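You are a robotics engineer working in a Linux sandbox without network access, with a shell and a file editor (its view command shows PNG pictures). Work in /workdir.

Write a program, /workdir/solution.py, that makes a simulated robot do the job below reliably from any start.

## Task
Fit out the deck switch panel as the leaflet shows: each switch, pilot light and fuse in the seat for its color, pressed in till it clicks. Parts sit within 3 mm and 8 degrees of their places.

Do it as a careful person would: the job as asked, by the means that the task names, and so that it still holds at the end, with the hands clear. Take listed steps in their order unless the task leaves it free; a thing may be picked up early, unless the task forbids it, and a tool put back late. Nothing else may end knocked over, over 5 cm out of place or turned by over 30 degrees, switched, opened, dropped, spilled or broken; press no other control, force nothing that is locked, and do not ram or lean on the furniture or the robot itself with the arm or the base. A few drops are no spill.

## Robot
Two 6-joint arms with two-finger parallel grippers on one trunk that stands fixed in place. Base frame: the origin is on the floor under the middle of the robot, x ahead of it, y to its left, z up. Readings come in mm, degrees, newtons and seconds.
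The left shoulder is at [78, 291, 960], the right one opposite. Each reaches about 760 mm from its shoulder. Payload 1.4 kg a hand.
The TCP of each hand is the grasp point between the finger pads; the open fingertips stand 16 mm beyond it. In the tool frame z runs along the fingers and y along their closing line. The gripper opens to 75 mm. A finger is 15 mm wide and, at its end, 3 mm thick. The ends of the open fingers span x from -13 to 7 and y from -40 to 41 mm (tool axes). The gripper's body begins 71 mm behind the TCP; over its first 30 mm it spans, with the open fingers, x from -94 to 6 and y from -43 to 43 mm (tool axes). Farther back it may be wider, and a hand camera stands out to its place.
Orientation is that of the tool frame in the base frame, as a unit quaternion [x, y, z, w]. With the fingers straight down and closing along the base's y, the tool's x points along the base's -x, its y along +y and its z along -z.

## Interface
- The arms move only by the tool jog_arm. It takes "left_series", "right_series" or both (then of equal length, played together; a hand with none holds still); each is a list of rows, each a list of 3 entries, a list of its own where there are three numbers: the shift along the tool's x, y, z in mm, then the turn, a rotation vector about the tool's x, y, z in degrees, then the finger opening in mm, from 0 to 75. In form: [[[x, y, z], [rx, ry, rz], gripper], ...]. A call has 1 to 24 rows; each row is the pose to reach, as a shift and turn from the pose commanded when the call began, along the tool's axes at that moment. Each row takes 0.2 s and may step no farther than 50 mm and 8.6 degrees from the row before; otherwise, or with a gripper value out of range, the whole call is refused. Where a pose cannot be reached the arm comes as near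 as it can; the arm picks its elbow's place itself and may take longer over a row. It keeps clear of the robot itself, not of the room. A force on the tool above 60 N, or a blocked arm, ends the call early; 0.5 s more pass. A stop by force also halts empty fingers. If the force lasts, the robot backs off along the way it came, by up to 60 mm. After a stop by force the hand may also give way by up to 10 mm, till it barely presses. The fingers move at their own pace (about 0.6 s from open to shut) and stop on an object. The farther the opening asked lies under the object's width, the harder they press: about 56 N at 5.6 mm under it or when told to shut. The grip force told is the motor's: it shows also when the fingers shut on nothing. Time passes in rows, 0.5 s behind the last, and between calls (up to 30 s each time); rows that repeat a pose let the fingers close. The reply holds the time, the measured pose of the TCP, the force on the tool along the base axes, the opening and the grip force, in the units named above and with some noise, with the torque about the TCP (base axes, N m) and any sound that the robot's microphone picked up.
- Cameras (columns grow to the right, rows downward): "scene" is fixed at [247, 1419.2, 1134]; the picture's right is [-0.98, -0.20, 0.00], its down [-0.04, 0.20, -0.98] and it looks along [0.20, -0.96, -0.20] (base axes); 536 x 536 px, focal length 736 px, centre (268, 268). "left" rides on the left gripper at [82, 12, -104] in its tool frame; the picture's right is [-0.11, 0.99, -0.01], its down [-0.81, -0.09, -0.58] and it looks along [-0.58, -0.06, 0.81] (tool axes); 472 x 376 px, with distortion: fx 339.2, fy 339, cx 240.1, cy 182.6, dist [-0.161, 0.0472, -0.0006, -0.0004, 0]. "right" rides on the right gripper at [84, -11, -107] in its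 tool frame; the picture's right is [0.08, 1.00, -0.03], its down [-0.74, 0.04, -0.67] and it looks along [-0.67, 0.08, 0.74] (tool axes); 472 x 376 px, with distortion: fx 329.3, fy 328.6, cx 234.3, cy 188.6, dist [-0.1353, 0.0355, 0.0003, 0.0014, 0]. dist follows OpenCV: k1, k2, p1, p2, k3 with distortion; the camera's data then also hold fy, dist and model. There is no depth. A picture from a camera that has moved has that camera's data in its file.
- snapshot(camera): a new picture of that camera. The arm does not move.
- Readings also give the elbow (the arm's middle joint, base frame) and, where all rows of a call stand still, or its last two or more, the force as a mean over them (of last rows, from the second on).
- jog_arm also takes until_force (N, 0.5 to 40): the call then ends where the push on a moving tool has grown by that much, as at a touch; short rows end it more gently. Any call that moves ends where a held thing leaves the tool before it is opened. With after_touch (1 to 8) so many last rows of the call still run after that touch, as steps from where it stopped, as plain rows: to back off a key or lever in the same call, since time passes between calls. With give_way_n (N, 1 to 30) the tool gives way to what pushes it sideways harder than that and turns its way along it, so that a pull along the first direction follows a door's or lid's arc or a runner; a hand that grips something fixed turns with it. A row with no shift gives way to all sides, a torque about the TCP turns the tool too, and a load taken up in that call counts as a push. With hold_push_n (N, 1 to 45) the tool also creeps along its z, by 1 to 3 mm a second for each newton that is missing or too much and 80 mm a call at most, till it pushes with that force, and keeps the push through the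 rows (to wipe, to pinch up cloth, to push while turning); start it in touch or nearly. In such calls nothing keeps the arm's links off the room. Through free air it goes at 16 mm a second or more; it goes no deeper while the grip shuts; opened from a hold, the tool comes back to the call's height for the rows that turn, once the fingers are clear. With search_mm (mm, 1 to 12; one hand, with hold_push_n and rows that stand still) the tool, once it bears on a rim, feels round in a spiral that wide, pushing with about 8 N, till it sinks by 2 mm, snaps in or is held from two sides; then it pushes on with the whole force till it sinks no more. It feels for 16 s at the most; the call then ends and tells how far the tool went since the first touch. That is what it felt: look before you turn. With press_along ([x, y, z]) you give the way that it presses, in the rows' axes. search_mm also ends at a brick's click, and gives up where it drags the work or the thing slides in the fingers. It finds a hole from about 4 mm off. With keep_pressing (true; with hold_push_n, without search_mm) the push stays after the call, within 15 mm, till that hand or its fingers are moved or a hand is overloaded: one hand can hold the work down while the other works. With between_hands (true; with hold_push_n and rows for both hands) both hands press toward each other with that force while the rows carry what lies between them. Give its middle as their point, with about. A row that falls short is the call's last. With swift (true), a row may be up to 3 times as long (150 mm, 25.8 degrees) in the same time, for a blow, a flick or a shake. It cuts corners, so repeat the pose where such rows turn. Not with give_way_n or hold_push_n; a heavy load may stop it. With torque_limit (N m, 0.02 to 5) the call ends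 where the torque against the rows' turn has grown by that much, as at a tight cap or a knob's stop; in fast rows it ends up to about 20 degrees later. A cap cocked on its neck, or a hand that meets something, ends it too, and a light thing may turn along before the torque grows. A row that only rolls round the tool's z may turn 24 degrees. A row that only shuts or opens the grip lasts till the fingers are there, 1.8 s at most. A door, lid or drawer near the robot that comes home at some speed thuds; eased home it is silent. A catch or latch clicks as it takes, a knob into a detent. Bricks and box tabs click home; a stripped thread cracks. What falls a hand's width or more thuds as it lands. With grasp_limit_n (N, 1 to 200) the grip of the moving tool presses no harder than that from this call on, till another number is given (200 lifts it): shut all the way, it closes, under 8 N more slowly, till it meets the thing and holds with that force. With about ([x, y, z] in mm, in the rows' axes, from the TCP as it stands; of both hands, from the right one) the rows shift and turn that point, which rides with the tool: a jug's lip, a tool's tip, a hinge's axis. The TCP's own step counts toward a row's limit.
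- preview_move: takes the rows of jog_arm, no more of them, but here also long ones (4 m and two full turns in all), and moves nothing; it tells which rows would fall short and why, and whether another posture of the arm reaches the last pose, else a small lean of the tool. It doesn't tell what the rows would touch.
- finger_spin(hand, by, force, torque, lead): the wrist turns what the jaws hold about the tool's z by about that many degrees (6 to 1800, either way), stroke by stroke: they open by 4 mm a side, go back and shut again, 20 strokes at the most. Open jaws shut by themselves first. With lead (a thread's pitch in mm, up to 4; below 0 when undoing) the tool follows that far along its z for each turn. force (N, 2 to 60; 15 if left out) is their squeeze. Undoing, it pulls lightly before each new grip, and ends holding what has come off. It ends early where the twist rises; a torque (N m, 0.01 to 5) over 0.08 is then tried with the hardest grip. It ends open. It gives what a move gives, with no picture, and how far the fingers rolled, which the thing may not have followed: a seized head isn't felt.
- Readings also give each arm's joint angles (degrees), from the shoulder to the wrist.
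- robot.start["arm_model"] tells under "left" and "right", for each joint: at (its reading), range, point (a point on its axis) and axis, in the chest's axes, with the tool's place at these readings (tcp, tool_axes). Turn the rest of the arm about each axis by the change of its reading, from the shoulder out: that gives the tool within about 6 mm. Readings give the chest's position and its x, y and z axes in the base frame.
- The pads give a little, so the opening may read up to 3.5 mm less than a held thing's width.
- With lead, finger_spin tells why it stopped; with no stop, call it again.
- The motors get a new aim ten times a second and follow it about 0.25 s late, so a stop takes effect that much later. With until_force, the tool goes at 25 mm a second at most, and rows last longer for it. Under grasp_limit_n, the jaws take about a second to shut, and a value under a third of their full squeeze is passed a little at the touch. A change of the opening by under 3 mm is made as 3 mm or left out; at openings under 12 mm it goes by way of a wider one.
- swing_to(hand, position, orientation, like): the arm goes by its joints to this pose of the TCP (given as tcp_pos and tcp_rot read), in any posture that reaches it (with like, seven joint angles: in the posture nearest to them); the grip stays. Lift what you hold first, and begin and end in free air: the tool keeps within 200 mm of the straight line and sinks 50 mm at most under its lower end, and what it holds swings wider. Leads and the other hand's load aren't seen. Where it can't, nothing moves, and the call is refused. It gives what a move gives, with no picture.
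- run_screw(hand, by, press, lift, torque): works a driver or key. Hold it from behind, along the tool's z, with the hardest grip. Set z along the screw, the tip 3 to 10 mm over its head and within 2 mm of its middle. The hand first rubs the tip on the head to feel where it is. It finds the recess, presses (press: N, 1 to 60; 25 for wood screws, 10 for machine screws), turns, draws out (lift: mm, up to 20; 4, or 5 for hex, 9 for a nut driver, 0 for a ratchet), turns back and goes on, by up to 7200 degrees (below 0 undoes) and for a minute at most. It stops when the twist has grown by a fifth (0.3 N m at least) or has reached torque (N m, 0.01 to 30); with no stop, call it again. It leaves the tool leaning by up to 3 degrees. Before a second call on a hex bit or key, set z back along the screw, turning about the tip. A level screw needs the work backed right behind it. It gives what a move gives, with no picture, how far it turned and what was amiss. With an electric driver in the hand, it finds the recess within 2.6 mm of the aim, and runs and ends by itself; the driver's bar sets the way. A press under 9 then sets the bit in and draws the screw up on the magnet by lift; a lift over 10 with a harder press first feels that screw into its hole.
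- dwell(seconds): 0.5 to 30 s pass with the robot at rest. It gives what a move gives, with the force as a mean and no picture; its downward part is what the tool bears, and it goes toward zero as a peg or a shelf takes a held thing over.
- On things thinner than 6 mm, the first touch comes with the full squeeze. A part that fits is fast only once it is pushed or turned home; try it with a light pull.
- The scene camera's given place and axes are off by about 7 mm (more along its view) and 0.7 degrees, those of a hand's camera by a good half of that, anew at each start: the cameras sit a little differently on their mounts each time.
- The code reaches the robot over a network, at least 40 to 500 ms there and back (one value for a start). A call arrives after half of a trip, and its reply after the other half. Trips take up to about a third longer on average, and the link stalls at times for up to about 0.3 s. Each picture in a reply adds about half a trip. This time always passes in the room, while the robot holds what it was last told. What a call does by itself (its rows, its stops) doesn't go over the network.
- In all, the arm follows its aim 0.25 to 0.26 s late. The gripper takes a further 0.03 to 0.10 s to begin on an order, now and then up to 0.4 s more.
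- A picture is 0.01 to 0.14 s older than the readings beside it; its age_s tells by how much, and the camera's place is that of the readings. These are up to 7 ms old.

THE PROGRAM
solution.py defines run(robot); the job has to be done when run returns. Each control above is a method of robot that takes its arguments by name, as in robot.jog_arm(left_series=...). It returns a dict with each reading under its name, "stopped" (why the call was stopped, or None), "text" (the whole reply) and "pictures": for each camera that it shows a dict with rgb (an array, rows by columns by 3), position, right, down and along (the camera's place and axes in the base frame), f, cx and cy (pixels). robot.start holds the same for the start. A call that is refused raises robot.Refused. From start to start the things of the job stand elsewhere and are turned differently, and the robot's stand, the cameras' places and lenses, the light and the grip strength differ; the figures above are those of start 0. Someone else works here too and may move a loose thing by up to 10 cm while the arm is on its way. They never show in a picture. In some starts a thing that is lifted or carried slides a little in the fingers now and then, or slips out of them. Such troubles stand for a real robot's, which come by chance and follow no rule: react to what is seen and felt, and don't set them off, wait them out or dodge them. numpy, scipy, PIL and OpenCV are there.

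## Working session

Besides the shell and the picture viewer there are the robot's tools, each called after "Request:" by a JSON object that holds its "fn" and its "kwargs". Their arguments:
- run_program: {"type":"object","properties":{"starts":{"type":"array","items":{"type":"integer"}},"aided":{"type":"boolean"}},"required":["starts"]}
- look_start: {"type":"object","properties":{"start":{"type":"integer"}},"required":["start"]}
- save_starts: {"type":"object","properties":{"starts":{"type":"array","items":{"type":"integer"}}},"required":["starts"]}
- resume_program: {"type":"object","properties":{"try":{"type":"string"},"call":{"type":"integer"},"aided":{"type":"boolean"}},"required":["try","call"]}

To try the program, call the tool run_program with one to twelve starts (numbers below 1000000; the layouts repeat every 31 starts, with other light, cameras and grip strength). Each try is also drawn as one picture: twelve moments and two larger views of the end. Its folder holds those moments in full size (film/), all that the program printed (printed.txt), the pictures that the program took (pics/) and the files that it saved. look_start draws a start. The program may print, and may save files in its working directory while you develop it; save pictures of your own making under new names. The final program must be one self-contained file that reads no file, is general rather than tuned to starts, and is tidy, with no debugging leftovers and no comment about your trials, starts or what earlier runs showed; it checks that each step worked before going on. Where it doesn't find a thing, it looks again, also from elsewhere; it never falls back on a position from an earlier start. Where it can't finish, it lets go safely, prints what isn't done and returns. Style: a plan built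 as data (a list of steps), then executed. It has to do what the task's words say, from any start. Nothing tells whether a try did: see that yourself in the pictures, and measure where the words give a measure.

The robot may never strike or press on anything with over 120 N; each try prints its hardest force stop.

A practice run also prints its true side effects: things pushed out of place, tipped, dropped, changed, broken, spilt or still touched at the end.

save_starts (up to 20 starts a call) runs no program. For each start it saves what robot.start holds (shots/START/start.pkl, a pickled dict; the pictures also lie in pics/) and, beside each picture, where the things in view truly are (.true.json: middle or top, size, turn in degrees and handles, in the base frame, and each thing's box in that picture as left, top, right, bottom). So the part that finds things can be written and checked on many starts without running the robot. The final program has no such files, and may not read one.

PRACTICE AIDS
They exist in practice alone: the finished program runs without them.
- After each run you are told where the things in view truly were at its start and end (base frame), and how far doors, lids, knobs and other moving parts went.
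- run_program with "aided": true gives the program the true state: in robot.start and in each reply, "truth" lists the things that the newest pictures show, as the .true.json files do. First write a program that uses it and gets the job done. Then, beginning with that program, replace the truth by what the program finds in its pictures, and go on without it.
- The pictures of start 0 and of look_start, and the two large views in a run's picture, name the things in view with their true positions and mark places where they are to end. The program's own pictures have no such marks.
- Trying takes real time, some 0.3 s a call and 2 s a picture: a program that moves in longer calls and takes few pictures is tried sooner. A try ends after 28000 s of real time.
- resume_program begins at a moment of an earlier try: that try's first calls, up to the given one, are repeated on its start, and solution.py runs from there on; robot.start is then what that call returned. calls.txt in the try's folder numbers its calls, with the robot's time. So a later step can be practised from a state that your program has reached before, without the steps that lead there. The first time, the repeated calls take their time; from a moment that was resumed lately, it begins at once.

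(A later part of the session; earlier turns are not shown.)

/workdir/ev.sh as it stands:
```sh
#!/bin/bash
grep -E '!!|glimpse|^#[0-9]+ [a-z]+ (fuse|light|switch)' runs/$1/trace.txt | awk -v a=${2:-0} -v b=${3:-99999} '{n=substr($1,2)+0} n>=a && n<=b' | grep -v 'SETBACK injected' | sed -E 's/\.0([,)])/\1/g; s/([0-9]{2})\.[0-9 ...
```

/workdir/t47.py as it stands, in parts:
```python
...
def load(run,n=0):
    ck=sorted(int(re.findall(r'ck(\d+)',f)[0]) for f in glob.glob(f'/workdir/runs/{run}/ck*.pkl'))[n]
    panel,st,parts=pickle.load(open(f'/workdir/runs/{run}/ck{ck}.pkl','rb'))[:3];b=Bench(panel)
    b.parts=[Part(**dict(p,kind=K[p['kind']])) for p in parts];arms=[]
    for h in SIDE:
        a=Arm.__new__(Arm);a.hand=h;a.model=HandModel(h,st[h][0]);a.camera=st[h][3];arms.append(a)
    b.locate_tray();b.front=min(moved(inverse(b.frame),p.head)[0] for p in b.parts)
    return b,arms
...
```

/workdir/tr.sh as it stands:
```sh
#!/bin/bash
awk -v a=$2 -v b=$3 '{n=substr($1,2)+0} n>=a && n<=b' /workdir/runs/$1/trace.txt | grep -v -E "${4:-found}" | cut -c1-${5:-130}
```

```bash
cd /workdir && cat src/j_search.py src/k_carry.py src/z_main.py
```

```text
# ---------------------------------------------------------------------------
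# Searching for a part that has been moved or has fallen
# ---------------------------------------------------------------------------

SIGHT = np.array([-0.47, 0.0, 0.88])    # the middle of a hand camera's free view, in the tool's axes


def vantage(arm, bench, spot, aside):
    """A pose from which the camera sees a spot, heading `aside` degrees off the arm's own line; or None."""
    toward = spot - arm_foot(arm.hand)
    for lean in range(0, 33, 8):
        tool = shift(z=bench.cruise - 15) @ pointing(np.arctan2(toward[1], toward[0]) + aside * DEG, lean * DEG)
        eye, sight = moved(tool, arm.camera[:3, 3]), tool[:3, :3] @ SIGHT
        pose = shift(*(spot - eye - sight * (spot[2] - eye[2]) / sight[2])) @ tool
        if arm.spare(pose) > 3:
            return pose
    return None


def look_at(arm, bench, spot, asides):
    """Pictures of a spot from several sides, in which all that is known is screened off."""
    arm.grip = 75.0
    for pose in (vantage(arm, bench, spot, aside) for aside in asides):
        if pose is not None:
            arm.move(pose, 30)
            view = arm.look(3)
            view.screens += bench.screens(view)
            yield view


def lies(bench, part, floor):
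    """The ways in which a part may have come to rest on a floor, in groups of like headings."""
    kind = part.kind
    poses = [(part.resting(floor, turn(axis, tilt * DEG)), False) for axis, tilt in kind.rests + kind.falls]
    poses += [(hole.pose @ cocked, True) for hole in bench.holes(kind) if np.hypot(*(hole.pose[:2, 3] - floor[:2])) < 25
              for cocked in (np.eye(4), shift(z=6) @ turn(0, 25 * DEG))]
    for pose, sunk in poses:
        pivot = shift(*replace(part, pose=pose).head)
        yaws = np.arange(0, kind.symmetry if abs(pose[2, 2]) > 0.99 else 360, 15) * DEG
        for group in np.array_split(yaws, (len(yaws) + 2) // 3):
            yield replace(part, sunk=sunk), [pivot @ turn(2, yaw) @ inverse(pivot) @ pose for yaw in group]


def guesses_at(view, bench, part, x, y):
    """The part's likely poses near a spot, the best first."""
    guesses = [best_match(view, *lie, 24) for level in bench.levels(x, y) for lie in lies(bench, part, np.array([x, y, level]))]
    return sorted(guesses, key=lambda guess: -guess.merit)


def glimpses(view, bench, part):
    """The part at its likeliest pose for each patch in the picture that could be it, the best first."""
    mask = view.mask(part.colour) if part.colour in PAINTS else 0
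    if part.kind is not FUSE:
        mask = np.float32(np.maximum(mask, view.mask("black") * ~bench.hole_mask(view)))
    spots = [(x, y) for level in (bench.table, bench.tray[2, 3], bench.panel[2, 3]) for x, y in blobs(view, mask, level + 8)
             if level in bench.levels(x, y) and bench.is_on_site(x, y) and np.linalg.norm(view.pose[:3, 3] - [x, y, level]) < 360]
    guesses = [guesses_at(view, bench, part, *spot)[0] for spot in spots]
    return sorted((guess for guess in guesses if guess.merit > 0.4), key=lambda guess: -guess.merit)


def fit_all(views, part):
    """The part fitted to several pictures, with its mean merit in them."""
    loose = part.doubt
    for _ in range(2):
        part, merits = replace(part, doubt=loose), []
        for view in views:
            part = fit_merit(view, replace(part, doubt=part.doubt + spreads(0.6, 0.6, 0.3, 0.2, 0.2, 0.3)))
            merits.append(part.merit)
    return replace(part, merit=np.mean(merits))


def make_out(views, bench, glimpse):
    """The part that pictures from several sides show where it was glimpsed, or None."""
    fits = [fit_all(views[number:] + views[:number], guess) for number, view in enumerate(views)
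            for guess in guesses_at(view, bench, glimpse, *glimpse.head[:2])[:10]]
    part = max(fits, key=lambda fit: fit.merit, default=glimpse)
    trace("  glimpse", glimpse.colour, glimpse.head, round(float(glimpse.merit), 2), len(views), [(round(float(f.merit), 2), *f.head.round(), *(np.arcsin(f.pose[2, :3].clip(-1, 1)) / DEG).round(), f.sunk) for f in sorted(fits, key=lambda f: -f.merit)[:2]])  # DEV
    paints = [paint for paint in (paint_seen(view, part) for view in views) if paint[0]]
    if part.merit < 1.3:
        return None
    colour = Counter(name for name, _ in paints).most_common(1)[0][0] if paints else part.colour
    hues = [hue for name, hue in paints if name == colour and hue is not None]
    return replace(part, colour=colour, hue=np.median(hues) if hues else None)


def search_at(arm, bench, spot, aside, kind):
    """Look round a spot for the missing parts of a kind, and list those that are made out."""
    for view, colour in itertools.product(look_at(arm, bench, spot, [aside]), dict.fromkeys(bench.missing(kind))):
        for glimpse in glimpses(view, bench, Part(kind, colour, bench.scale, doubt=spreads(3, 3, 2, 5, 5, 7)))[:3]:
            if colour in bench.missing(kind) and not any(glimpse.overlaps(other) for other in bench.decoys):
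                part = make_out(list(look_at(arm, bench, glimpse.head, (-40, 0, 40))), bench, glimpse)
                for found in share_out([part] if part else [], bench.missing(kind)):
                    bench.add(found)
                bench.decoys.append(glimpse)


# ---------------------------------------------------------------------------
# Taking a part and setting it in
# ---------------------------------------------------------------------------

FEELS = (0, -2, 2, 0, -4, 4, -1, 1)
NUDGES = (7, 11, 16)
PRESSES = (16, 22, 28, 33, 37, 41, 45, 49)
SLIDES = (-4.5, -3, -1.5, 1.5, 3, 4.5, 6, 7.5, 9, 10.5, 12, 14)


class Gone(Setback):
    """A part is not where it was seen."""


class Carry:
    """One leg of a part's route."""

    def __init__(self, bench, part, leg):
        self.bench, self.part, self.leg, self.arm = bench, part, leg, leg.arm
        self.target = leg.target
        self.held = None            # the part in the tool's frame
        self.fix = np.eye(4)        # from where the panel is reckoned to where this hand last saw it
        self.landing = np.zeros(2)  # how far beside its place the part is reckoned to be, once it has touched down
        self.depth = -part.kind.foot * part.scale

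    def aloft(self, tool, back=0.0):
        """A pose at cruising height over a tool pose, `back` mm short of it."""
        over = upright(*tool[:2, 3], max(self.bench.cruise, tool[2, 3]), yaw_of(tool))
        return within_reach(self.arm, over @ shift(-back) @ pointing(0, max(-np.arcsin(tool[2, 0]), -10 * DEG)))

    def sight_panel(self, view):
        back = inverse(view.pose)
        solids = [(part.kind.hull, back @ part.body, 2.0) for part in self.bench.parts if part.column is not None]
        if self.held:
            solids.append((self.held.kind.hull, back @ view.tool @ self.held.body, 2.0))
        fit = fit_panel(view, self.fix @ self.bench.panel, (6, 4, 2, 2), (1.2, 1.2, 1.2, 0.003, 0.003, 0.003),
                        self.bench.seated(), solids)
        if fit.share > 0.6 and fit.matched > 12:
            self.fix = view.pose @ fit.pose @ inverse(self.bench.panel)
        trace("   panel %.2f %d" % (fit.share, fit.seen), short(gap(self.target.pose, self.fix @ self.target.pose)))  # DEV

    def sight_part(self, first=False):
        """Look whether the part still stands where it did, and refine its pose."""
        view, part = self.arm.look(), self.part
        view.screens += self.bench.screens(view, part)
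        guess = replace(part, doubt=part.doubt + spreads(0.6, 0.6, 0.4, 0.1, 0.1, 0.3))
        if part.column is not None:
            self.sight_panel(view)
            seat = self.fix @ self.bench.seat(part.kind, part.column).pose
            guess = replace(part, pose=shift(*gap(part.pose, seat)[:2]) @ part.pose, doubt=spreads(0.3, 0.5, 1.5, 1, 1, 1.5))
        elif first:
            guess = best_match(view, replace(part, doubt=part.doubt + spreads(4, 4, 1.2, 0, 0, 4)), [part.pose], 10)
        changes = ((0, 0), (-1.5, 0), (1.5, 0), (0, -10), (0, 10))[:1 if not first else 5 if part.column is None else 3]
        seen = max((fit_merit(view, replace(guess, pose=upright(*guess.head + z * UP, yaw * DEG) @ shift(*-guess.head) @ guess.pose))
                    for z, yaw in changes), key=lambda fitted: fitted.merit)
        trace("   part %.2f" % seen.merit, short(gap(part.pose, seen.pose)))  # DEV
        if seen.merit < (1.05 if first else 0.6):
            self.bench.lose(part)
            raise Gone("the part is not where it was")
        if seen.merit >= 1.0:
            part.pose, part.doubt = seen.pose, seen.doubt

    def holds(self):
        return self.held is not None and abs(self.arm.opening - self.leg.width - 1.5) < 6.5

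    def sight_held(self, view):
        """Check that the part is still in the fingers, and whether it has slid in them."""
        if not self.holds():
            raise Setback("the part is not in the fingers")
        guess = replace(self.held, doubt=self.held.doubt + spreads(0.3, 0.2, 0.3, 0.1, 0.5, 0.1))

        def slide(fitted):
            return np.linalg.norm(fitted.head - guess.head)

        fits = [fit_merit(view, guess, view.tool)]
        if fits[0].merit < 1.6:
            down = view.tool[2, :3] * [-1, 0, -1]
            slid = [fit_merit(view, replace(guess, pose=shift(*way * down) @ guess.pose), view.tool) for way in SLIDES]
            fits += [fitted for fitted in slid if fitted.merit > 1.15]
        self.held = max(fits, key=lambda fitted: fitted.merit - min(0.06 * slide(fitted), 0.3))
        if slide(self.held) > 3:
            trace("   !! SLID %.1f" % slide(self.held), [round(float(f.merit), 2) for f in fits])  # DEV
            self.held = fit_merit(view, replace(self.held, doubt=spreads(0.7, 0.3, 0.7, 0.3, 3, 0.3)), view.tool)
        trace("   held %.2f w %.1f" % (self.held.merit, self.arm.opening), short(gap(self.arm.tool @ inverse(self.leg.grasp), self.arm.tool @ self.held.pose)))  # DEV

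    @property
    def at_part(self):
        return levelled(self.part.pose @ self.leg.grasp)

    def approach(self):
        """Bring the open fingers round the part, with a look at it after each move."""
        arm = self.arm
        arm.grip = min(self.leg.width + 34, 75)
        arm.move(self.aloft(self.at_part, 50), 35)
        lookout = within_reach(arm, shift(*turn(2, yaw_of(self.at_part))[:2, 0] * -35, 60) @ self.at_part)
        arm.move(lookout if self.bench.is_clear(arm.skin(arm.grip), lookout, leeway=8) else self.aloft(lookout))
        self.sight_part(first=True)
        arm.grip = self.leg.width + ROOM_TO_GRIP
        for height, pace in ((26, 15), (1, 6)):
            arm.move(shift(z=height) @ self.at_part, pace)
            self.sight_part()
        arm.home_in(self.at_part, PAD, (0.9, 0.8, 1.5))
        self.sight_part()
        trace("  at part", arm.tries, short(gap(self.at_part, arm.tool, PAD)))  # DEV

    def in_hand(self, tool):
        """The part in the tool's frame, if the fingers met it at this pose. They square it up, except in their plane."""
        free = np.array([1, 0, 1, 0, 1, 0])
        into_tool = np.kron(np.eye(2), tool[:3, :3].T) * free[:, None]
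        return replace(self.part, pose=motion(free * motion_vector(inverse(tool) @ self.at_part)) @ inverse(self.leg.grasp),
                       doubt=into_tool @ self.part.doubt @ into_tool.T + spreads(0.3, 0.5, 0.3, 0.5, 1, 0.5))

    def take(self):
        """Shut the fingers gently, and see how they hold the part."""
        arm, before, width = self.arm, self.arm.tool, self.leg.width
        self.bench.lose(self.part)
        arm.set_grip(0.0, by_way_of=np.arange(width + 9, max(width - 7, 0), -3.2))
        trace("  shut", short(gap(before, arm.tool, PAD)), arm.opening)  # DEV
        view = arm.look()
        guess = max(map(self.in_hand, (before, arm.tool)), key=lambda guess: fit_merit(view, guess, view.tool).merit)
        self.held = replace(guess, sunk=False, column=None)
        if not self.holds():
            raise Setback("the fingers missed the part")

    def lift(self):
        self.arm.move(shift(z=self.depth + 10) @ self.arm.tool, 6)
        self.sight_held(self.arm.look())
        self.arm.move(self.aloft(self.arm.tool), 15)

    def over_target(self, height, ahead=0.0):
        """The tool's pose that holds the part `height` over its place."""
        tool = self.fix @ shift(z=height) @ self.target.pose @ inverse(self.held.pose)
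        return shift(*turn(2, yaw_of(tool))[:2, 0] * ahead) @ tool

    @property
    def offset(self):
        """Where the held part is, from its place."""
        return gap(self.fix @ self.target.pose, self.arm.tool @ self.held.pose)

    @property
    def astray(self):
        return np.hypot(*self.offset[:2]) > 6.5

    def inspect(self):
        view = self.arm.look()
        self.sight_held(view)
        if self.target.column is not None:
            self.sight_panel(view)

    def bear_down(self, how, height, force):
        how(shift(*self.landing) @ self.over_target(height), self.held.pose[:3, 3], force)
        trace("   " + how.__name__, force, self.arm.wound, short(self.offset), self.arm.force, self.arm.clicked)  # DEV

    def settle(self):
        self.landing = self.offset[:2]
        self.bear_down(self.arm.push, 0, 3)

    @property
    def entered(self):
        return self.arm.clicked or (self.depth - self.offset[2] > 6.3 and not self.astray)

    def enter(self):
        """Lower the part's foot into its hole; where it lands on the rim, try a little before and beyond."""
        arm = self.arm
        for ahead in FEELS:
            arm.move(self.over_target(self.depth + 5, ahead), 6)
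            self.inspect()
            arm.home_in(self.over_target(self.depth + 3, ahead), moved(self.held.pose, -self.depth * UP), (0.6, 1.2, 1.5))
            trace("  hover", ahead, arm.tries, short(self.offset))  # DEV
            arm.move(self.over_target(self.depth - 9, ahead), 2.5)
            trace("   down", short(self.offset), arm.force)  # DEV
            self.settle()
            for force in NUDGES:
                if not self.entered and not self.astray:
                    self.bear_down(arm.stroke, 0, force)
            if self.entered:
                return
            trace("!! RIM")  # DEV
            arm.move(shift(z=self.depth + 3 - self.offset[2]) @ arm.tool, 4)
        raise Setback("the part does not go into its hole")

    def deliver(self):
        """Carry the part to its place and lower it till it is borne there."""
        arm, self.fix = self.arm, np.eye(4)
        arm.move(self.aloft(self.over_target(0)))
        arm.move(within_reach(arm, self.over_target(self.depth + 24)), 15)
        self.inspect()
        if self.target.hole:
            self.enter()
        else:
            arm.move(shift(*self.offset[:2]) @ self.over_target(0), 3)
            trace("   lowered", short(self.offset), arm.force)  # DEV

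    def transfer(self):
        """Take the part to its place; if that fails with the part still in hand, put it back."""
        try:
            self.lift()
            self.deliver()
        except Setback:
            if self.arm.clicked or not self.holds():
                raise
            trace("!! PUT BACK", traceback.format_exc()[-60:])  # DEV
            self.target = Place(self.part.pose, self.part.column, self.part.sunk)
            self.lift()
            self.deliver()

    def press(self):
        """Press ever harder till the part clicks."""
        self.held.presses += 1
        for force in PRESSES:
            if not self.arm.clicked and not self.astray:
                self.bear_down(self.arm.stroke, 0, force)

    def let_go(self):
        """Open the fingers and draw the hand off. The part is listed again if it has got to its place."""
        arm, target = self.arm, self.target
        if self.held:
            self.bench.last_seen = arm.tool[:3, 3]
        if self.held and (arm.clicked or (self.holds() and not self.astray)):
            proud = 0 if arm.clicked or not target.hole else max(self.offset[2], 0)
            part = replace(self.held, pose=shift(z=proud) @ target.pose, doubt=spreads(2, 2, 1, 0.3, 0.3, 2),
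                           column=target.column, sunk=target.hole, home=arm.clicked)
            if target.steady:
                self.bench.parts.append(part)
            with suppress(Setback):
                self.bear_down(arm.push, proud, 0)
        with suppress(Setback):
            arm.set_grip(max(arm.grip, self.leg.width + ROOM_TO_GRIP))
        with suppress(Setback):
            arm.move(within_reach(arm, shift(z=26) @ arm.tool, -1), 6)
        arm.move(self.aloft(arm.tool, 20))

    def run(self):
        part = self.part
        self.arm.clicked = False
        try:
            self.approach()
            self.take()
            if part.column is None or part.column != self.target.column:
                self.transfer()
            self.settle()
            if self.target.column is not None and LEAFLET[part.kind][self.target.column] == part.colour:
                self.press()
        finally:
            self.let_go()


# ---------------------------------------------------------------------------
# The plan
# ---------------------------------------------------------------------------

SEARCH_GRID = list(itertools.product(range(320, 700, 120), range(-560, 641, 150)))


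class Job:
    def __init__(self, robot):
        self.arms = {hand: Arm(robot, hand) for hand in SIDE}
        self.bench = None
        self.surveys, self.vain_searches = Counter(), Counter()

    def call_on(self, arm):
        """Give an arm the table to itself."""
        for other in self.arms.values():
            if other is not arm:
                park(other)
        arm.swing(arm.q)

    def measure(self):
        self.bench = measure_up(list(self.arms.values()))

    def is_measured(self):
        return self.bench is not None

    def look_over(self, hand):
        self.call_on(self.arms[hand])
        survey(self.arms[hand], self.bench, [kind for kind in LEAFLET if STOCK_SIDE[kind] == hand], self.surveys[hand])
        if not self.surveys[hand]:
            self.bench.front = min([self.bench.front] + [moved(inverse(self.bench.frame), part.head)[0] for part in self.bench.parts])
        self.surveys[hand] += 1

    def is_listed(self, hand):
        return self.is_measured() and not any(self.bench.missing(kind) for kind in LEAFLET if STOCK_SIDE[kind] == hand)

    def search(self, kind):
        """Search for the missing parts of a kind, outward from where one was last seen."""
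        bench, aside = self.bench, (0, 30, -30)[self.vain_searches[kind]]
        bench.decoys, origin = [], bench.last_seen[:2]
        for x, y in [origin] + sorted(SEARCH_GRID, key=lambda spot: np.linalg.norm(spot - origin)):
            spot = bench.floor(x, y)
            arm = min(self.arms.values(), key=lambda arm: np.linalg.norm(arm_foot(arm.hand) - spot))
            if bench.missing(kind) and bench.is_on_site(x, y):
                self.call_on(arm)
                search_at(arm, bench, spot, aside, kind)
        self.vain_searches[kind] += bool(bench.missing(kind))

    def next_leg(self, kind, column):
        """The part to be moved toward a seat, and its next leg. One that has fallen goes before one that stands ready."""
        bench, arms, colour = self.bench, list(self.arms.values()), LEAFLET[kind][column]
        occupant = bench.seated().get((kind.name, column))
        parts = [occupant] if occupant else [part for part in bench.parts if part.kind is kind
                                             and (part.column is None or LEAFLET[kind][part.column] != colour)]
        parts = [part for part in parts if part.colour == colour and part.presses < 3]
        routes = [(part, legs) for part in parts if (legs := Router(bench, arms, part).route(bench.seat(kind, column)))]
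        routes = routes or [(part, legs) for part in parts if (legs := Router(bench, arms, part, rough=True).way_out())]
        if not routes:
            trace("!! NO ROUTE", colour, kind.name, column + 1, [p.head for p in parts])  # DEV
            return None
        part, legs = min(routes, key=lambda route: (not route[0].fallen, route_cost(route[1])))
        trace(colour, kind.name, column + 1, part.head, (np.arcsin(part.pose[2, :3].clip(-1, 1)) / DEG).round(), show(legs))  # DEV
        return part, legs[0]

    def fill(self, kind, column):
        """Work on a seat, leg by leg, till its part has clicked home or nothing more can be tried."""
        for _ in range(10):
            checkpoint(self)  # DEV
            if self.bench.missing(kind) and self.vain_searches[kind] < 3:
                self.search(kind)
            if self.is_filled(kind, column) or not (move := self.next_leg(kind, column)):
                return
            part, leg = move
            self.call_on(leg.arm)
            try:
                Carry(self.bench, part, leg).run()
            except Setback as trouble:
                trace("!! SETBACK", trouble)  # DEV
                if isinstance(trouble, Gone) and part.sunk and part.column is None:
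                    self.look_over(STOCK_SIDE[kind])

    def is_filled(self, kind, column):
        return self.is_measured() and any(part.home and (part.kind, part.column) == (kind, column) for part in self.bench.parts)

    def clear_hands(self):
        for arm in self.arms.values():
            park(arm)

    def are_hands_clear(self):
        return all(is_parked(arm) for arm in self.arms.values())


@dataclass
class Step:
    title: str
    action: Callable
    check: Callable
    arguments: tuple = ()


def make_plan():
    """The stages of the job in their order. Within a stage, a step that has failed is tried again after the others."""
    return [[Step("find the panel", Job.measure, Job.is_measured)],
            [Step(f"find the parts on the {hand}", Job.look_over, Job.is_listed, (hand,)) for hand in SIDE],
            *([Step(f"{colour} {kind.name} in seat {column + 1}", Job.fill, Job.is_filled, (kind, column))
               for column, colour in enumerate(colours)] for kind, colours in LEAFLET.items()),
            [Step("take the hands clear", Job.clear_hands, Job.are_hands_clear)]]


def run(robot):
    job = Job(robot)
    job = dev_job(job, robot)  # DEV
    for stage in make_plan():
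        for step in stage * 3:
            if not step.check(job, *step.arguments) and (job.is_measured() or step.action in (Job.measure, Job.clear_hands)):
                try:
                    step.action(job, *step.arguments)
                except Setback as trouble:
                    print(f"{step.title}: {trouble}")
        for step in stage:
            if not step.check(job, *step.arguments):
                print("not done:", step.title)
```

```bash
cd /workdir && cat src/e_arm.py src/f_parts.py; cat exp/devtail.py
```

```text
# ---------------------------------------------------------------------------
# Moving an arm whose joints are soft and have friction
# ---------------------------------------------------------------------------

STIFFNESS = np.array([80e3, 80e3, 80e3, 10e3, 10e3, 10e3])
FRICTION_LAG = DEG * np.array([0.27, 0.85, 0.6, 0.55, 0.5, 0.42])
LAG_SCATTER = DEG * np.array([0.07, 0.17, 0.2, 0.22, 0.15, 0.15])
DROOP = DEG * np.array([0.0, 0.15, 0.05, 0.05, 0.0, 0.0])
JOINT_SETS = [np.array(chosen) for chosen in itertools.product((True, False), repeat=6)][:-1]
LEAST_ELBOW = 26 * DEG
MOST_WIND, MOST_SLANT = 44 * DEG, 0.35


class Setback(Exception):
    """A step did not work out."""


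class Arm:
    def __init__(self, robot, hand):
        self.robot, self.hand = robot, hand
        self.model = HandModel(hand)
        self.grip, self.cast, self.play, self.q = 75.0, 1.0, 0.0, None
        self.clicked = self.adrift = False
        self.note(robot.start)
        self.aim = self.read_tool
        self.camera = inverse(self.read_tool) @ View(robot.start["pictures"][hand]).pose
        self.rest = shift(280, 400 * SIDE[hand], 950) @ pointing(0, 0)

    def note(self, reply):
        """Take in the readings of a reply."""
        told = shift(*reply[self.hand + "_tcp_pos"])
        told[:3, :3] = Rotation.from_quat(reply[self.hand + "_tcp_rot"]).as_matrix()
        q = DEG * np.delete(reply[self.hand + "_joint angles"], 2)
        trust = np.r_[[1 / 0.1] * 3, [1 / (0.06 * DEG)] * 3]
        slopes = np.vstack([trust[:, None] * jacobian(self.hand, q), np.eye(6) / (0.035 * DEG)])
        miss = np.r_[trust * gap(tool_pose(self.hand, q), told), np.zeros(6)]
        q = q + np.linalg.lstsq(slopes, miss, rcond=None)[0]
        if self.q is not None:
            self.play = np.clip(self.play - (q[0] - self.q[0]) / max(self.model.give[0], 0.02 * DEG), -1, 1)
        self.q, self.loads = q, joint_loads(self.hand, q, self.play)
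        self.read_tool = tool_pose(self.hand, self.q)
        self.opening = reply[self.hand + "_gripper_width"]
        self.force = np.array(reply[self.hand + "_contact_force"])
        sounds = reply.get("text", "").partition("heard:")[2].partition("\n")[0]
        self.clicked = self.clicked or "snap" in sounds or "click" in sounds

    @property
    def tool(self):
        return self.model.correction(self.q, self.loads) @ self.read_tool

    @property
    def command(self):
        return joint_angles(self.hand, self.aim)[0]

    def spare(self, pose):
        """How many mm farther than this pose the arm reaches well; below zero if it doesn't get there."""
        q, stretch = joint_angles(self.hand, pose)
        if stretch < 6 or (q < JOINT_RANGE[:, 0] + 8 * DEG).any() or (q > JOINT_RANGE[:, 1] - 8 * DEG).any():
            return -1.0
        read = tool_pose(self.hand, self.model.readings_at(pose))
        return min(stretch - 6, joint_angles(self.hand, read)[1] - 9)

    def skin(self, opening):
        """Points on the edges of the hand and its camera, in the tool's frame."""
        bodies = hand_solids(np.eye(4), opening, 0) + [(CAMERA, self.camera @ self.model.mount, 0)]
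        return np.vstack([moved(pose, np.linspace(*ends, int(np.linalg.norm(ends[0] - ends[1]) / 8) + 2))
                          for solid, pose, _ in bodies for ends, _, _ in solid.edges])

    def jog(self, path, openings=()):
        """Command a series of joint angles. The fingers go through `openings` on their way to `self.grip`."""
        openings = itertools.chain(openings, itertools.repeat(self.grip))
        for first in range(0, len(path), 24):
            poses = [tool_pose(self.hand, q) for q in path[first:first + 24]]
            steps = [motion_vector(inverse(self.aim) @ pose) for pose in poses]
            rows = [[step[:3].tolist(), (step[3:] / DEG).tolist(), float(next(openings))] for step in steps]
            try:
                reply = self.robot.jog_arm(**{self.hand + "_series": rows})
            except self.robot.Refused as refusal:
                self.swing(self.q)
                raise Setback(str(refusal)) from refusal
            self.note(reply)
            self.aim = poses[-1]
            if reply["stopped"] or "out of reach" in reply["text"]:
                self.aim, self.adrift = self.read_tool, True
            if self.adrift:
                self.swing(self.q)
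            if reply["stopped"]:
                raise Setback(reply["stopped"])

    def swing(self, q):
        """Go by the joints to a posture. This also makes the commanded pose known again after a stop."""
        aim = tool_pose(self.hand, q)
        try:
            reply = self.robot.swing_to(hand=self.hand, position=aim[:3, 3].tolist(),
                                        orientation=Rotation.from_matrix(aim[:3, :3]).as_quat().tolist(),
                                        like=np.insert(q / DEG, 2, 0).tolist())
        except self.robot.Refused:
            return
        self.note(reply)
        self.adrift = bool(reply["stopped"])
        self.aim = self.read_tool if self.adrift else aim

    def ramp(self, goal, pace):
        """Commands that lead from the present one to `goal`, by about `pace` mm a row."""
        count = int(travel(self.aim, tool_pose(self.hand, goal)) / pace) + 1
        return list(np.linspace(self.command, goal, count + 1)[1:])

    def set_grip(self, opening, by_way_of=()):
        """Move the fingers, with the joints eased so that none of them creeps on meanwhile."""
        self.grip, eased = opening, self.q - DROOP
        self.jog(self.ramp(eased, 30) + [eased] * (len(by_way_of) + 4), by_way_of)

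    def lead(self, change):
        """How far the command must run ahead of joints that are to move by `change`."""
        sense = np.clip(change / LAG_SCATTER, -1, 1)
        play = self.model.give[0] * (sense[0] + abs(sense[0]) * self.play)
        return FRICTION_LAG * sense + np.r_[play, np.zeros(5)] - DROOP

    def move(self, pose, pace=25.0):
        """Go to a pose by at most `pace` mm a row: the TCP along a straight line, the hand turning with the joints."""
        start = self.tool
        first, last = joint_angles(self.hand, start)[0], joint_angles(self.hand, pose)[0]

        def on_the_way(share):
            turned = tool_pose(self.hand, first + share * (last - first))
            return shift(*gap(turned, between(start, pose, share))[:3]) @ turned

        length = 8 * max(travel(on_the_way(step / 8), on_the_way((step + 1) / 8)) for step in range(8))
        count = int(length / pace * np.pi / 2) + 2
        shares = (1 - np.cos(np.linspace(0, np.pi, count + 1))) / 2
        path = np.array([self.model.readings_at(on_the_way(share)) for share in shares])
        path[:, 0] += self.q[0] - path[0, 0]
        path += np.maximum(LEAST_ELBOW - path[:, 2:3], 0) * [0, -0.5, 1, -0.5, 0, 0]
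        path = np.clip(path, JOINT_RANGE[:, 0] + 2 * DEG, JOINT_RANGE[:, 1] - 2 * DEG)
        trend = path - path[np.maximum(np.arange(count + 1) - max(4, count // 3), 0)]
        trend[:4] = trend[min(4, count)]
        commands = [q + self.lead(change) for q, change in zip(path, trend)]
        self.jog(self.ramp(commands[0], 20) + commands[1:] + commands[-1:] * 2)

    def home_in(self, pose, point, slack):
        """Nudge the fewest joints till `point` of the tool is where `pose` puts it.

        `slack` is what may remain: mm sideways, mm in height, and degrees. It grows if the joints keep overshooting."""
        weights = 1 / np.r_[slack[0], slack[0], slack[1], [slack[2] * DEG] * 3]
        urge = np.zeros(6)
        for tries in range(20):
            miss = weights * gap(self.tool, pose, point)
            self.tries = tries  # DEV
            if np.linalg.norm(miss) < 1.12 ** max(tries - 3, 0):
                return
            slopes = jacobian(self.hand, self.q)
            slopes[:3] += np.cross(slopes[3:].T, self.tool[:3, :3] @ point).T
            slopes *= weights[:, None]

            def outcome(chosen):
                change = np.zeros(6)
                change[chosen] = np.linalg.lstsq(slopes[:, chosen], miss, rcond=None)[0]
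                scatter = ((slopes * LAG_SCATTER)[:, chosen] ** 2).sum()
                return ((miss - slopes @ change) ** 2).sum() + 0.2 * scatter, change

            change = min(map(outcome, JOINT_SETS), key=lambda result: result[0])[1]
            before, sense = self.q, np.sign(change)
            goal = before + change + self.lead(sense) + sense * urge * LAG_SCATTER
            self.jog(self.ramp(goal - sense * np.minimum(np.abs(change), 2 * LAG_SCATTER), 30) + [goal])
            urge = np.where((self.q - before) * change < 0.3 * change**2, urge + 0.7, 0)

    def bearing(self, pose, point, force):
        """The command that bears down with `force` newtons on `point` of the tool, held up at `pose`.

        Where that would wind the wrist up too far, the push slants a little toward the fingers' own line."""
        q = np.r_[self.q[0], self.model.readings_at(pose)[1:]]
        for slant in np.linspace(0, MOST_SLANT, 8):
            push = force * (slant * unit(pose[:3, 2] * [1, 1, 0]) - UP)
            torques = jacobian(self.hand, q).T @ np.r_[push, np.cross(pose[:3, :3] @ point, push)]
            goal = q + torques * (1 / STIFFNESS + self.model.give / 1000)
            wind = np.linalg.norm(gap(tool_pose(self.hand, q), tool_pose(self.hand, goal))[3:])
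            self.wound = round(slant, 2), round(wind / DEG)  # DEV
            if wind < MOST_WIND:
                return goal
        raise Setback("the arm cannot press so hard in this posture")

    def push(self, pose, point, force):
        goal = self.bearing(pose, point, force)
        self.jog(self.ramp(goal, 15) + [goal] * 3)

    def stroke(self, pose, point, force):
        """Raise the push to `force` for a moment, and ease it again."""
        rise = self.ramp(self.bearing(pose, point, force), 42)[:11]
        self.jog(rise + rise[-1:] + rise[::-1] + [self.command])

    def look(self, margin=2.0):
        """A picture from the hand's camera at rest, with its pose and lens set right by the hand's model."""
        for _ in range(3):
            view = View(self.robot.snapshot(camera=self.hand)["pictures"][self.hand], self.cast)
            if np.linalg.norm(gap(self.read_tool @ self.camera, view.pose)[:3]) < 1.2:
                self.camera = between(self.camera, inverse(self.read_tool) @ view.pose, 0.1)
                break
            trace("   unsettled")  # DEV
            self.note(self.robot.dwell(seconds=0.6))
        view.q, view.loads, view.read_pose, view.read_lens = self.q, self.loads, view.pose, view.lens
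        view.pose = self.model.correction(self.q, self.loads) @ view.read_pose @ self.model.mount
        view.tool = view.pose @ inverse(self.camera @ self.model.mount)
        view.lens = view.read_lens + self.model.lens
        view.screens = hand_solids(inverse(view.pose) @ view.tool, self.opening, margin)
        return view


# ---------------------------------------------------------------------------
# The parts, and finding them in pictures
# ---------------------------------------------------------------------------

@dataclass(eq=False)
class Kind:
    """A kind of part. Its z points out of the seat; its origin is where it bears on the seat."""
    name: str
    bodies: list    # solids and their finishes
    symmetry: int   # the least turn about z, in degrees, that is taken to change nothing
    grips: dict     # for setting it in: the hand's heading in degrees, and the width between the fingers
    tips: float     # how far over the origin the fingertips then stay
    waist: float    # the z at which it is taken when it has fallen over
    rise: float     # how far over the panel's face the seat lies
    rests: tuple    # how it may be put down: tilts about x (0) or y (1), in degrees
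    falls: tuple    # how else it may land

    def __post_init__(self):
        self.hull = Solid(np.vstack([solid.corners for solid, _ in self.bodies]))
        self.foot, self.top = self.hull.corners[:, 2].min(), self.hull.corners[:, 2].max()
        self.head = np.array([0.0, 0.0, self.top / 2])


def rocker_half(sign):
    profile = (0, 3.6), (0, 11.1), (15.1, 3.6), (15.1, 14.3)
    return Solid([(sign * x, y, z) for y in (-9.7, 9.7) for x, z in profile])


def blade(sign):
    return Solid(list(itertools.product((-0.6, 0.6), (4.4 * sign, 12.6 * sign), (-13.0, 0))))


FUSE = Kind("fuse", [(block(8.7, 28.8, 0, 21.0), "paint"), (blade(1), "tin"), (blade(-1), "tin")],
            symmetry=180, grips={0: 28.8}, tips=6.0, waist=10.5, rise=4.9,
            rests=((1, 90),), falls=((0, 90), (1, 180), (1, 0)))
LIGHT = Kind("light", [(lathed((15, 3.4), (15, 10.4), (13.7, 12.35), (11.1, 13.5)), "paint"),
                       (lathed((16.8, 0), (16.8, 3.4)), "chrome"),
                       (lathed((10, 0), (10, -12.8), (7.8, -14)), "black")],
             symmetry=15, grips={0: 15.0}, tips=3.0, waist=4.0, rise=0.0,
             rests=((1, 90),), falls=((1, 74), (1, 50), (1, 25), (1, 180), (1, 0)))
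SWITCH = Kind("switch", [(rocker_half(1), "paint"), (rocker_half(-1), "paint"),
                         (block(36.8, 24.8, 0, 3.6), "black"), (block(31.9, 20.1, -18.3, 0), "black")],
              symmetry=180, grips={0: 19.4, 90: 30.2}, tips=4.8, waist=1.8, rise=0.0,
              rests=((1, 0), (0, 82.7), (1, 82.4)), falls=((1, 180),))

# What the leaflet shows: the kinds in the order in which they go in, and their colours from left to right
LEAFLET = {FUSE: ("blue", "red", "orange", "green", "yellow", "yellow"),
           LIGHT: ("green", "yellow", "green", "red", "yellow", "red"),
           SWITCH: ("black", "black", "white", "red", "white", "red")}


@dataclass(eq=False)
class Part:
    """A part, at its pose in the room or, while it is held, in the tool's frame."""
    kind: Kind
    colour: str
    scale: float
    pose: np.ndarray = None
    doubt: np.ndarray = None    # covariance of the pose, about the head
    sunk: bool = False          # its foot is in a hole
    column: int = None          # the seat that it stands in
    presses: int = 0
    home: bool = False          # it has clicked
    hue: float = None
    merit: float = 0.0          # how well it matched its last picture

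    @property
    def body(self):
        return self.pose @ sized(self.scale)

    @property
    def head(self):
        return moved(self.body, self.kind.head)

    @property
    def fallen(self):
        return self.pose[2, 2] < 0.95

    def overlaps(self, other):
        return np.linalg.norm(self.head - other.head) < 22

    def resting(self, spot, attitude):
        """Its pose with the head over a spot on a floor, turned as `attitude` is."""
        body = attitude @ sized(self.scale)
        lowest = moved(body, self.kind.hull.corners)[:, 2].min()
        return shift(*(spot - np.r_[moved(body, self.kind.head)[:2], lowest])) @ attitude

    def layers(self, eye):
        """Its bodies in sight with their colours, the farthest from `eye` first."""
        def distance(body):
            heights = body[0].corners[:, 2]
            return abs(eye[2] - np.clip(eye[2], heights.min(), heights.max()))

        return [(solid, self.colour if finish == "paint" else finish)
                for solid, finish in sorted(self.kind.bodies, key=distance, reverse=True)
                if solid.middle[2] > 0 or not self.sunk]

    def outline(self, eye):
        """The edges that show against something of another colour."""
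        layers = self.layers(eye)
        from_eye = shift(*-eye)
        edges = [np.zeros((0, 9))]
        for solid, finish in layers:
            if finish == "chrome":
                continue
            rows = solid.outline(eye)
            for other, other_finish in layers:
                if other is not solid:
                    rays = rows[:, :3] - eye
                    lost = (other.hides(from_eye, 3 * rays, 0.2) if other_finish == finish
                            else other.hides(from_eye, rays, -0.1))
                    rows = rows[~lost]
            edges.append(rows)
        return np.vstack(edges)


def spreads(*deviations):
    """A covariance from deviations in mm along, and in degrees about, the three axes."""
    return np.diag(np.r_[deviations[:3], DEG * np.array(deviations[3:])] ** 2)


def match_patches(view, part, body, reach):
    """How well the part's colours cover the picture's (0 to 1), and at which shift in pixels.

    `body` is its scaled pose in the camera's frame."""
    middle = moved(body, [0, 0, (part.kind.foot + part.kind.top) / 2])
    half = int(27 * part.scale * view.lens[0] / max(middle[2], 40)) + 4
    centre = np.round(view.project(middle))
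    patches, whole = {}, 0
    for solid, finish in part.layers(inverse(body)[:3, 3]):
        cover = view.cover(solid, body, centre - half, (2 * half + 1,) * 2)
        patches = {name: patch * (1 - cover) for name, patch in patches.items()}
        patches[finish] = patches.get(finish, 0) + cover
        whole = whole | cover
    around = cv2.dilate(whole, np.ones((half // 6 * 2 + 1,) * 2)) - patches.pop("chrome", 0) - patches.pop("tin", 0)
    patches.pop("white", None)

    def overlap(image, patch):
        corner = centre - half - reach
        window = cv2.warpAffine(image, np.c_[np.eye(2), -corner], (2 * (half + reach) + 1,) * 2)
        return cv2.matchTemplate(window, np.float32(patch), cv2.TM_CCORR)

    common = either = area = 1e-6
    for finish, patch in patches.items():
        both = overlap(view.mask(finish), patch)
        common, area = common + both, area + patch.sum()
        either = either + overlap(view.clear, patch) + overlap(view.mask(finish), around) - both
    scores = common / np.maximum(either, 0.7 * area + 1)
    row, column = np.unravel_index(scores.argmax(), scores.shape)
    return scores[row, column], np.array([column, row]) - reach


def best_match(view, part, poses, reach):
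    """The part at that one of the poses, slid level by up to `reach` mm, where its colours match best."""
    back = inverse(view.pose)
    bodies = [back @ pose @ sized(part.scale) for pose in poses]
    reach = int(reach * view.lens[0] / max(bodies[0][2, 3], 60)) + 1
    matches = [match_patches(view, part, body, reach) for body in bodies]
    best = int(np.argmax([score for score, _ in matches]))
    start, up = moved(bodies[best], part.kind.head), back[:3, 2]
    ray = view.rays(view.project(start) + matches[best][1])[0]
    body = shift(*(ray * (start @ up) / (ray @ up) - start)) @ bodies[best]
    return replace(part, pose=view.pose @ body @ sized(1 / part.scale), merit=match_patches(view, part, body, 1)[0])


def blobs(view, mask, height):
    """The middles of a mask's part-sized patches on a level, near the camera."""
    cell = 2.5
    xs, ys = (view.pose[axis, 3] + np.arange(-340, 341, cell) for axis in (0, 1))
    plan, seen = level_plan(view, mask, xs, ys, height)
    plan = np.float32(plan * seen)
    plan = cv2.GaussianBlur(plan, (0, 0), 8 / cell) - cv2.GaussianBlur(plan, (0, 0), 24 / cell)
    return [(xs[i], ys[j]) for i, j in np.argwhere((plan > 0.15) & (plan == cv2.dilate(plan, np.ones((7, 7)))))]


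def fit_part(view, part, frame=np.eye(4), reaches=(4, 2.5, 2), solids=()):
    """The part with its edges fitted to the picture, and the share of them that was found.

    `frame` is where the frame of its pose lies in the room."""
    root = np.linalg.cholesky(part.doubt)
    into_camera, pivot = inverse(view.pose) @ frame, shift(*part.head)
    about_head = inverse(pivot) @ part.pose

    def place(values):
        return into_camera @ pivot @ motion(root @ values) @ about_head @ sized(part.scale)

    fit = fit_edges(view, place, np.ones(6), [(part.outline, view.light, reach, 0.5) for reach in reaches], solids)
    if fit.doubt is None:
        return part, 0.0
    view.fits = getattr(view, "fits", []) + [fit]  # DEV
    return replace(part, pose=pivot @ motion(root @ fit.values) @ about_head, doubt=root @ fit.doubt @ root.T), fit.share


def fit_merit(view, part, frame=np.eye(4)):
    """The part fitted to the picture, with a merit of up to 1 for its edges and 1 for its colours."""
    seen, share = fit_part(view, part, frame)
    return replace(seen, merit=share + match_patches(view, seen, inverse(view.pose) @ frame @ seen.body, 1)[0])


def paint_seen(view, part):
    """The name and the hue of the colour that the picture shows on the part's painted bodies."""
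    body, size = inverse(view.pose) @ part.body, view.gray.shape[::-1]
    painted = np.zeros(size[::-1], np.uint8)
    for solid, finish in replace(part, colour="paint").layers(inverse(body)[:3, 3]):
        painted[view.cover(solid, body, np.zeros(2), size) > 0] = finish == "paint"
    painted = cv2.erode(painted, np.ones((3, 3))) * view.clear > 0
    if painted.sum() < 20:
        return None, None
    hue, saturation, _ = cv2.cvtColor(np.median(view.rgb[painted], axis=0)[None, None], cv2.COLOR_RGB2HSV)[0, 0]
    if part.kind is SWITCH and saturation < 0.4:
        return "black" if view.mask("black")[painted].mean() > 0.5 else "white", None
    names = [name for name in LEAFLET[part.kind] if name in PAINTS]
    return min(names, key=lambda name: hue_gap(hue, PAINTS[name][0])), (hue + 60) % 360 - 60




import pickle,time,traceback
np.set_printoptions(precision=1,suppress=True,linewidth=200,legacy='1.25')
LOG=[];TR=open('trace.txt','w')
def trace(*a): print('#%d'%(len(LOG)-1),*a,file=TR,flush=True)
def short(g): return ' '.join('%.1f'%x for x in g[:3])+' | '+' '.join('%.1f'%x for x in g[3:]/DEG)
def save_state(panel,arms): pickle.dump((panel,{a.hand:(a.model.values,a.aim,a.cast) for a in arms},None),open('state.pkl','wb'))
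class Logged:
    def __init__(s,robot):
        s.r=robot;s.start=robot.start;s.Refused=robot.Refused;LOG.append(('start',{},robot.start))
    def __getattr__(s,name):
        def f(**k):
            try: r=getattr(s.r,name)(**k)
            except s.Refused as e: trace('!! REFUSED',name,e);raise
            LOG.append((name,k,dict(r,pictures={c:dict(p,rgb=cv2.imencode('.png',np.asarray(p['rgb']))[1].tobytes()) for c,p in r.get('pictures',{}).items()})))
            ex=[l for l in r['text'].split('\n') if not l.startswith(('t:','left_','right_','chest','stops so far','stopped in','heard: snap')) and 'allow a turn' not in l] if name!='snapshot' else []
            if ex or r.get('stopped'): trace('!!',name,r.get('stopped'),ex)
            return r
        return f
_run=run
def run(robot):
    t=time.time()
    try: _run(Logged(robot))
    except Exception as e: trace('!! CRASH',traceback.format_exc());print('CRASH',repr(e))
    finally:
        pickle.dump(LOG,open('log.pkl','wb'));print('real %.0f s cpu %.0f'%(time.time()-t,time.process_time()))
def show(legs):
    if not legs: return 'NONE'
    out=[]
    for l in legs:
        t=l.target.pose@l.grasp
        out.append(f"{l.arm.hand[0]} w{l.width:.0f} lean{-np.arcsin(t[2,0])/DEG:.0f} "+(f"seat{l.target.column+1}" if l.target.hole else f"({t[0,3]:.0f},{t[1,3]:.0f}) tilt{np.arccos(np.clip(l.target.pose[2,2],-1,1))/DEG:.0f}"))
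    return ' > '.join(out)+' c%.0f'%route_cost(legs)
def checkpoint(job):
    b=job.bench
    pickle.dump((np.r_[b.frame[:3,3],yaw_of(b.frame),b.scale],{a.hand:(a.model.values,a.aim,a.cast,a.camera,a.play,a.grip) for a in job.arms.values()},
                 [dict(vars(p),kind=p.kind.name) for p in b.parts],(b.tray,b.front,b.last_seen)),open('ck%d.pkl'%(len(LOG)-1),'wb'))
def dev_job(job,robot):
    return resumed(robot,RESUME) if 'RESUME' in globals() else job
if 'RESUME' in globals():
    _init=Job.__init__
    def _again(job,robot):
        robot.start=dict(robot.dwell(seconds=0.5),pictures={h:robot.snapshot(camera=h)['pictures'][h] for h in SIDE});LOG[0]=('start',{},robot.start);_init(job,robot)
    Job.__init__=_again
def resumed(robot,path):
    panel,st,parts,more=pickle.load(open('/workdir/runs/'+path,'rb'))
    job=Job(robot);job.bench=b=Bench(panel);job.surveys=Counter(SIDE.keys());b.tray,b.front,b.last_seen=more
    for h,a in job.arms.items():
        a.model=HandModel(h,st[h][0]);a.cast=st[h][2];a.aim=st[h][1];a.camera,a.play,a.grip=st[h][3:]
    K={k.name:k for k in LEAFLET}
    b.parts=[Part(**dict(p,kind=K[p['kind']])) for p in parts or []]
    Job.is_listed=lambda s,h:True
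    return job
```

```bash
cd /workdir && ./ev.sh 032_start142 0 99999 150 | head -70; grep found runs/032_start142/trace.txt | cut -c1-330
```

```text
#124 blue fuse 1 [ 494 -401 769] r w29 lean40 seat5 > l w29 lean44 seat1 c16
#159 blue fuse 1 [613 -33 801] l w29 lean44 seat1 c8
#325 !! NO ROUTE blue fuse 1 []
#452 red fuse 2 [ 506 -253 769] r w29 lean40 seat5 > l w29 lean44 seat2 c16
#645 red fuse 2 [613 -33 801] l w29 lean44 seat2 c8
#689 orange fuse 3 [ 500 -328 770] r w29 lean40 seat5 > l w29 lean44 seat3 c16
#723 orange fuse 3 [613 -33 801] l w29 lean44 seat3 c8
#769 green fuse 4 [ 554 -332 770] r w29 lean48 seat4 c9
#812 yellow fuse 5 [ 547 -406 770] r w29 lean40 seat5 c7
#853 yellow fuse 6 [ 561 -257 770] r w29 lean36 seat6 c6
#891 !! NO ROUTE blue fuse 1 []
#891 !! NO ROUTE blue fuse 1 []
#891 green light 1 [ 375 -241 765] l w15 lean36 seat1 c6
#935 yellow light 2 [ 363 -390 766] r w15 lean48 seat2 c9
#971 green light 3 [ 369 -316 765] r w15 lean42 seat3 c7
#1004 red light 4 [ 423 -321 766 ] r w15 lean36 seat4 c6
#1037 yellow light 5 [ 418 -395 766] r w15 lean30 seat5 c5
#1074 red light 6 [ 431 -245 765] r w15 lean26 seat6 c5
#1104 black switch 1 [473 263 765] l w19 lean20 seat1 c4
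#1143 black switch 2 [506 432 765] l w19 lean20 seat2 c5
#1182 white switch 3 [539 376 765] l w19 lean22 seat3 c5
#1224 red switch 4 [374 211 766 ] l w19 lean24 seat4 c5
#1233 !! SETBACK the part is not where it was
#1242 glimpse red [411 130 766] 0.87 3 [(1.87,414,130,766,0,0,90,F),(1.86,413,130,767,0,0,90,F)]
#1242 red switch 4 [413 130 766] l w19 lean24 seat4 c5
#1276 white switch 5 [565 293 765] l w19 lean28 seat5 c5
#1314 red switch 6 [630 418 766 ] l w19 lean34 seat6 c7
#105   found switch 7 [('black', None, 506.0, 432.0, 0.94), ('black', None, 473.0, 263.0, 0.92), ('red', -4, 631.0, 418.0, 0.9), ('red', -3, 375.0, 211.0, 0.87), ('white', None, 540.0, 376.0, 0.87), ('white', None, 565.0, 293.0, 0.85)] missing []
#124   found fuse 12 [('red', 7, 507.0, -253.0, 0.93), ('yellow', 45, 548.0, -406.0, 0.92), ('orange', 24, 500.0, -328.0, 0.91), ('yellow', 43, 561.0, -257.0, 0.88), ('blue', 223, 494.0, -402.0, 0.84), ('green', 115, 555.0, -333.0, 0.82)] missing []
#124   found light 12 [('red', 3, 424.0, -321.0, 0.98), ('red', 4, 432.0, -246.0, 0.93), ('yellow', 47, 364.0, -391.0, 0.87), ('yellow', 46, 418.0, -396.0, 0.85), ('green', 124, 369.0, -316.0, 0.83), ('green', 124, 376.0, -242.0, 0.82)] missing []
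```

```bash
cd /workdir && ./tr.sh 032_start142 159 330 'found' 140 | head -60
```

```text
#159 blue fuse 1 [613.9 -33.2 801.9] [ 0.  0. 90.] l w29 lean44 seat1 c8
#167    panel 1.00 192 -0.3 0.2 0.1 | 0.0 -0.0 -0.0
#167    part 1.87 -0.4 -0.1 0.2 | -0.0 -0.1 0.4
#169    panel 0.97 150 -0.0 -0.3 0.2 | 0.0 -0.1 -0.0
#169    part 1.89 0.4 -0.5 0.0 | 0.2 -0.0 -0.2
#171    panel 0.96 184 0.2 0.2 0.2 | 0.0 -0.0 0.1
#171    part 1.84 0.5 0.4 0.1 | -0.4 0.2 0.2
#178    panel 0.97 185 0.0 -0.5 1.3 | -0.0 -0.1 0.1
#178    part 1.70 -0.2 -0.7 0.5 | -0.2 0.1 -0.2
#178   at part 6 1.1 1.3 -0.4 | -0.5 -0.4 0.2
#179   shut -0.5 -0.6 0.5 | -0.2 0.1 -0.1 28.1
#182    held 1.92 w 28.1 -1.1 0.9 0.2 | 0.2 0.1 -0.0
#186    held 1.68 w 28.1 -1.0 1.0 0.1 | 0.3 0.1 -0.0
#186    panel 0.93 138 -0.5 -0.1 -0.4 | 0.0 -0.0 -0.0
#188    held 1.91 w 28.1 -1.0 0.9 0.1 | 0.3 -0.2 0.0
#188    panel 1.00 135 -0.4 -0.0 -0.4 | 0.1 -0.1 0.0
#192   hover 0 4 -0.1 0.1 16.2 | 0.3 -0.4 -0.7
#193    down 4.5 -1.1 12.9 | -0.3 -1.4 -0.2 [-1.6  0.4  2. ]
#194    push 3 (0.0, 5) 5.9 -1.7 6.7 | -0.3 -1.1 -0.1 [-3.3  0.5  4.2] False
#195    push 3 (0.0, 5) 6.0 -1.7 6.6 | -0.2 -0.8 -0.1 [-2.1  0.9  4.8] False
#196    stroke 16 (0.0, 26) 6.4 -1.9 6.8 | -0.3 -0.7 -0.0 [-1.7  0.3  4.3] False
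#325 !! NO ROUTE blue fuse 1 []
```

```bash
cd /workdir && cat crop.py; python - <<'E'
import pickle
L=pickle.load(open('runs/032_start142/log.pkl','rb'))
print([(i,L[i][0][:4]) for i in range(186,215)])
E
./tr.sh 032_start142 124 159 'found|panel|part ' 140 | head -30; grep -n -i -E "blue" runs/032_start142/*.json runs/032_start142/printed.txt | head; ls runs/032_start142 | head -40
```

```text
# crop.py cols size scale run:i,i,i run:i,...
exec(open('/workdir/dev.py').read())
cols,size,k=int(sys.argv[1]),int(sys.argv[2]),float(sys.argv[3]);ims=[]
for spec in sys.argv[4:]:
    run,ids=spec.split(':');ids=[int(x) for x in ids.split(',')]
    panel,st,_=pickle.load(open(f'/workdir/runs/{run}/state.pkl','rb'))
    S={a.i:a for a in shots(run)}
    for i in ids:
        a=S[max(j for j in S if j<=i)]
        v=see(a,st[a.hand][0],3,st[a.hand][2])
        c=v.project(moved(inverse(v.pose)@v.tool,[6,0,18]))
        im=draw(v,[],k,(c[0],c[1],size,size)) if size else draw(v,[],k)
        cv2.putText(im,f'{run[9:]} {a.i} {a.hand[0]}',(3,16),0,.6,(0,255,255),2);ims.append(im)
    del S
mont(ims,'/workdir/v/a.png',cols)
[(186, 'snap'), (187, 'jog_'), (188, 'snap'), (189, 'jog_'), (190, 'jog_'), (191, 'jog_'), (192, 'jog_'), (193, 'jog_'), (194, 'jog_'), (195, 'jog_'), (196, 'jog_'), (197, 'jog_'), (198, 'jog_'), (199, 'jog_'), (200, 'swin'), (201, 'jog_'), (202, 'snap'), (203, 'swin'), (204, 'jog_'), (205, 'snap'), (206, 'swin'), (207, 'jog_'), (208, 'snap'), (209, 'swin'), (210, 'jog_'), (211, 'snap'), (212, 'swin'), (213, 'jog_'), (214, 'snap')]
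#124 blue fuse 1 [ 494.  -401.6  769.3] [ 0. -0. 90.] r w29 lean40 seat5 > l w29 lean44 seat1 c16
#135   shut -0.1 0.1 -0.3 | 0.1 0.0 0.0 28.1
#138    held 1.86 w 28.1 1.0 -0.3 1.1 | -0.1 -0.7 -0.0
#143    held 1.87 w 28.1 1.0 -0.3 1.2 | -0.0 -1.0 -0.0
#145    held 1.92 w 28.1 0.9 -0.3 1.2 | 0.0 -1.2 -0.0
#151   hover 0 6 -0.4 -0.4 16.6 | 0.2 -0.4 0.2
#152    down 1.6 0.5 13.4 | 0.3 -0.7 0.1 [-2.9 -1.1  1.3]
#153    push 3 (0.0, 4) 1.1 0.2 12.2 | 0.1 -0.3 0.1 [-2.1 -1.2  5.2] False
#154    stroke 7 (0.0, 9) -0.7 -1.6 -0.1 | -0.5 0.6 -0.1 [-4.1 -2.4  3.1] False
#155    push 3 (0.0, 4) -0.7 -1.5 0.4 | -0.3 0.3 -0.2 [1.1 1.9 5.8] False
#156    push 0 (0.0, 0) -0.2 -1.3 1.0 | -0.2 -0.0 -0.1 [ 0.8 -0.1  2.5] False
#159 blue fuse 1 [613.9 -33.2 801.9] [ 0.  0. 90.] l w29 lean44 seat1 c8
runs/032_start142/printed.txt:1:not done: blue fuse in seat 1
calls.txt
ck1004.pkl
ck1037.pkl
ck1074.pkl
ck1104.pkl
ck1143.pkl
ck1182.pkl
ck1224.pkl
ck1233.pkl
ck124.pkl
ck1276.pkl
ck1314.pkl
ck1362.pkl
ck159.pkl
ck199.pkl
ck325.pkl
ck482.pkl
ck689.pkl
ck723.pkl
ck769.pkl
ck812.pkl
ck853.pkl
ck891.pkl
ck935.pkl
ck971.pkl
film
film.png
log.pkl
pics
printed.txt
solution.py
state.pkl
trace.txtgrep: runs/032_start142/*.json: No such file or directory
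```

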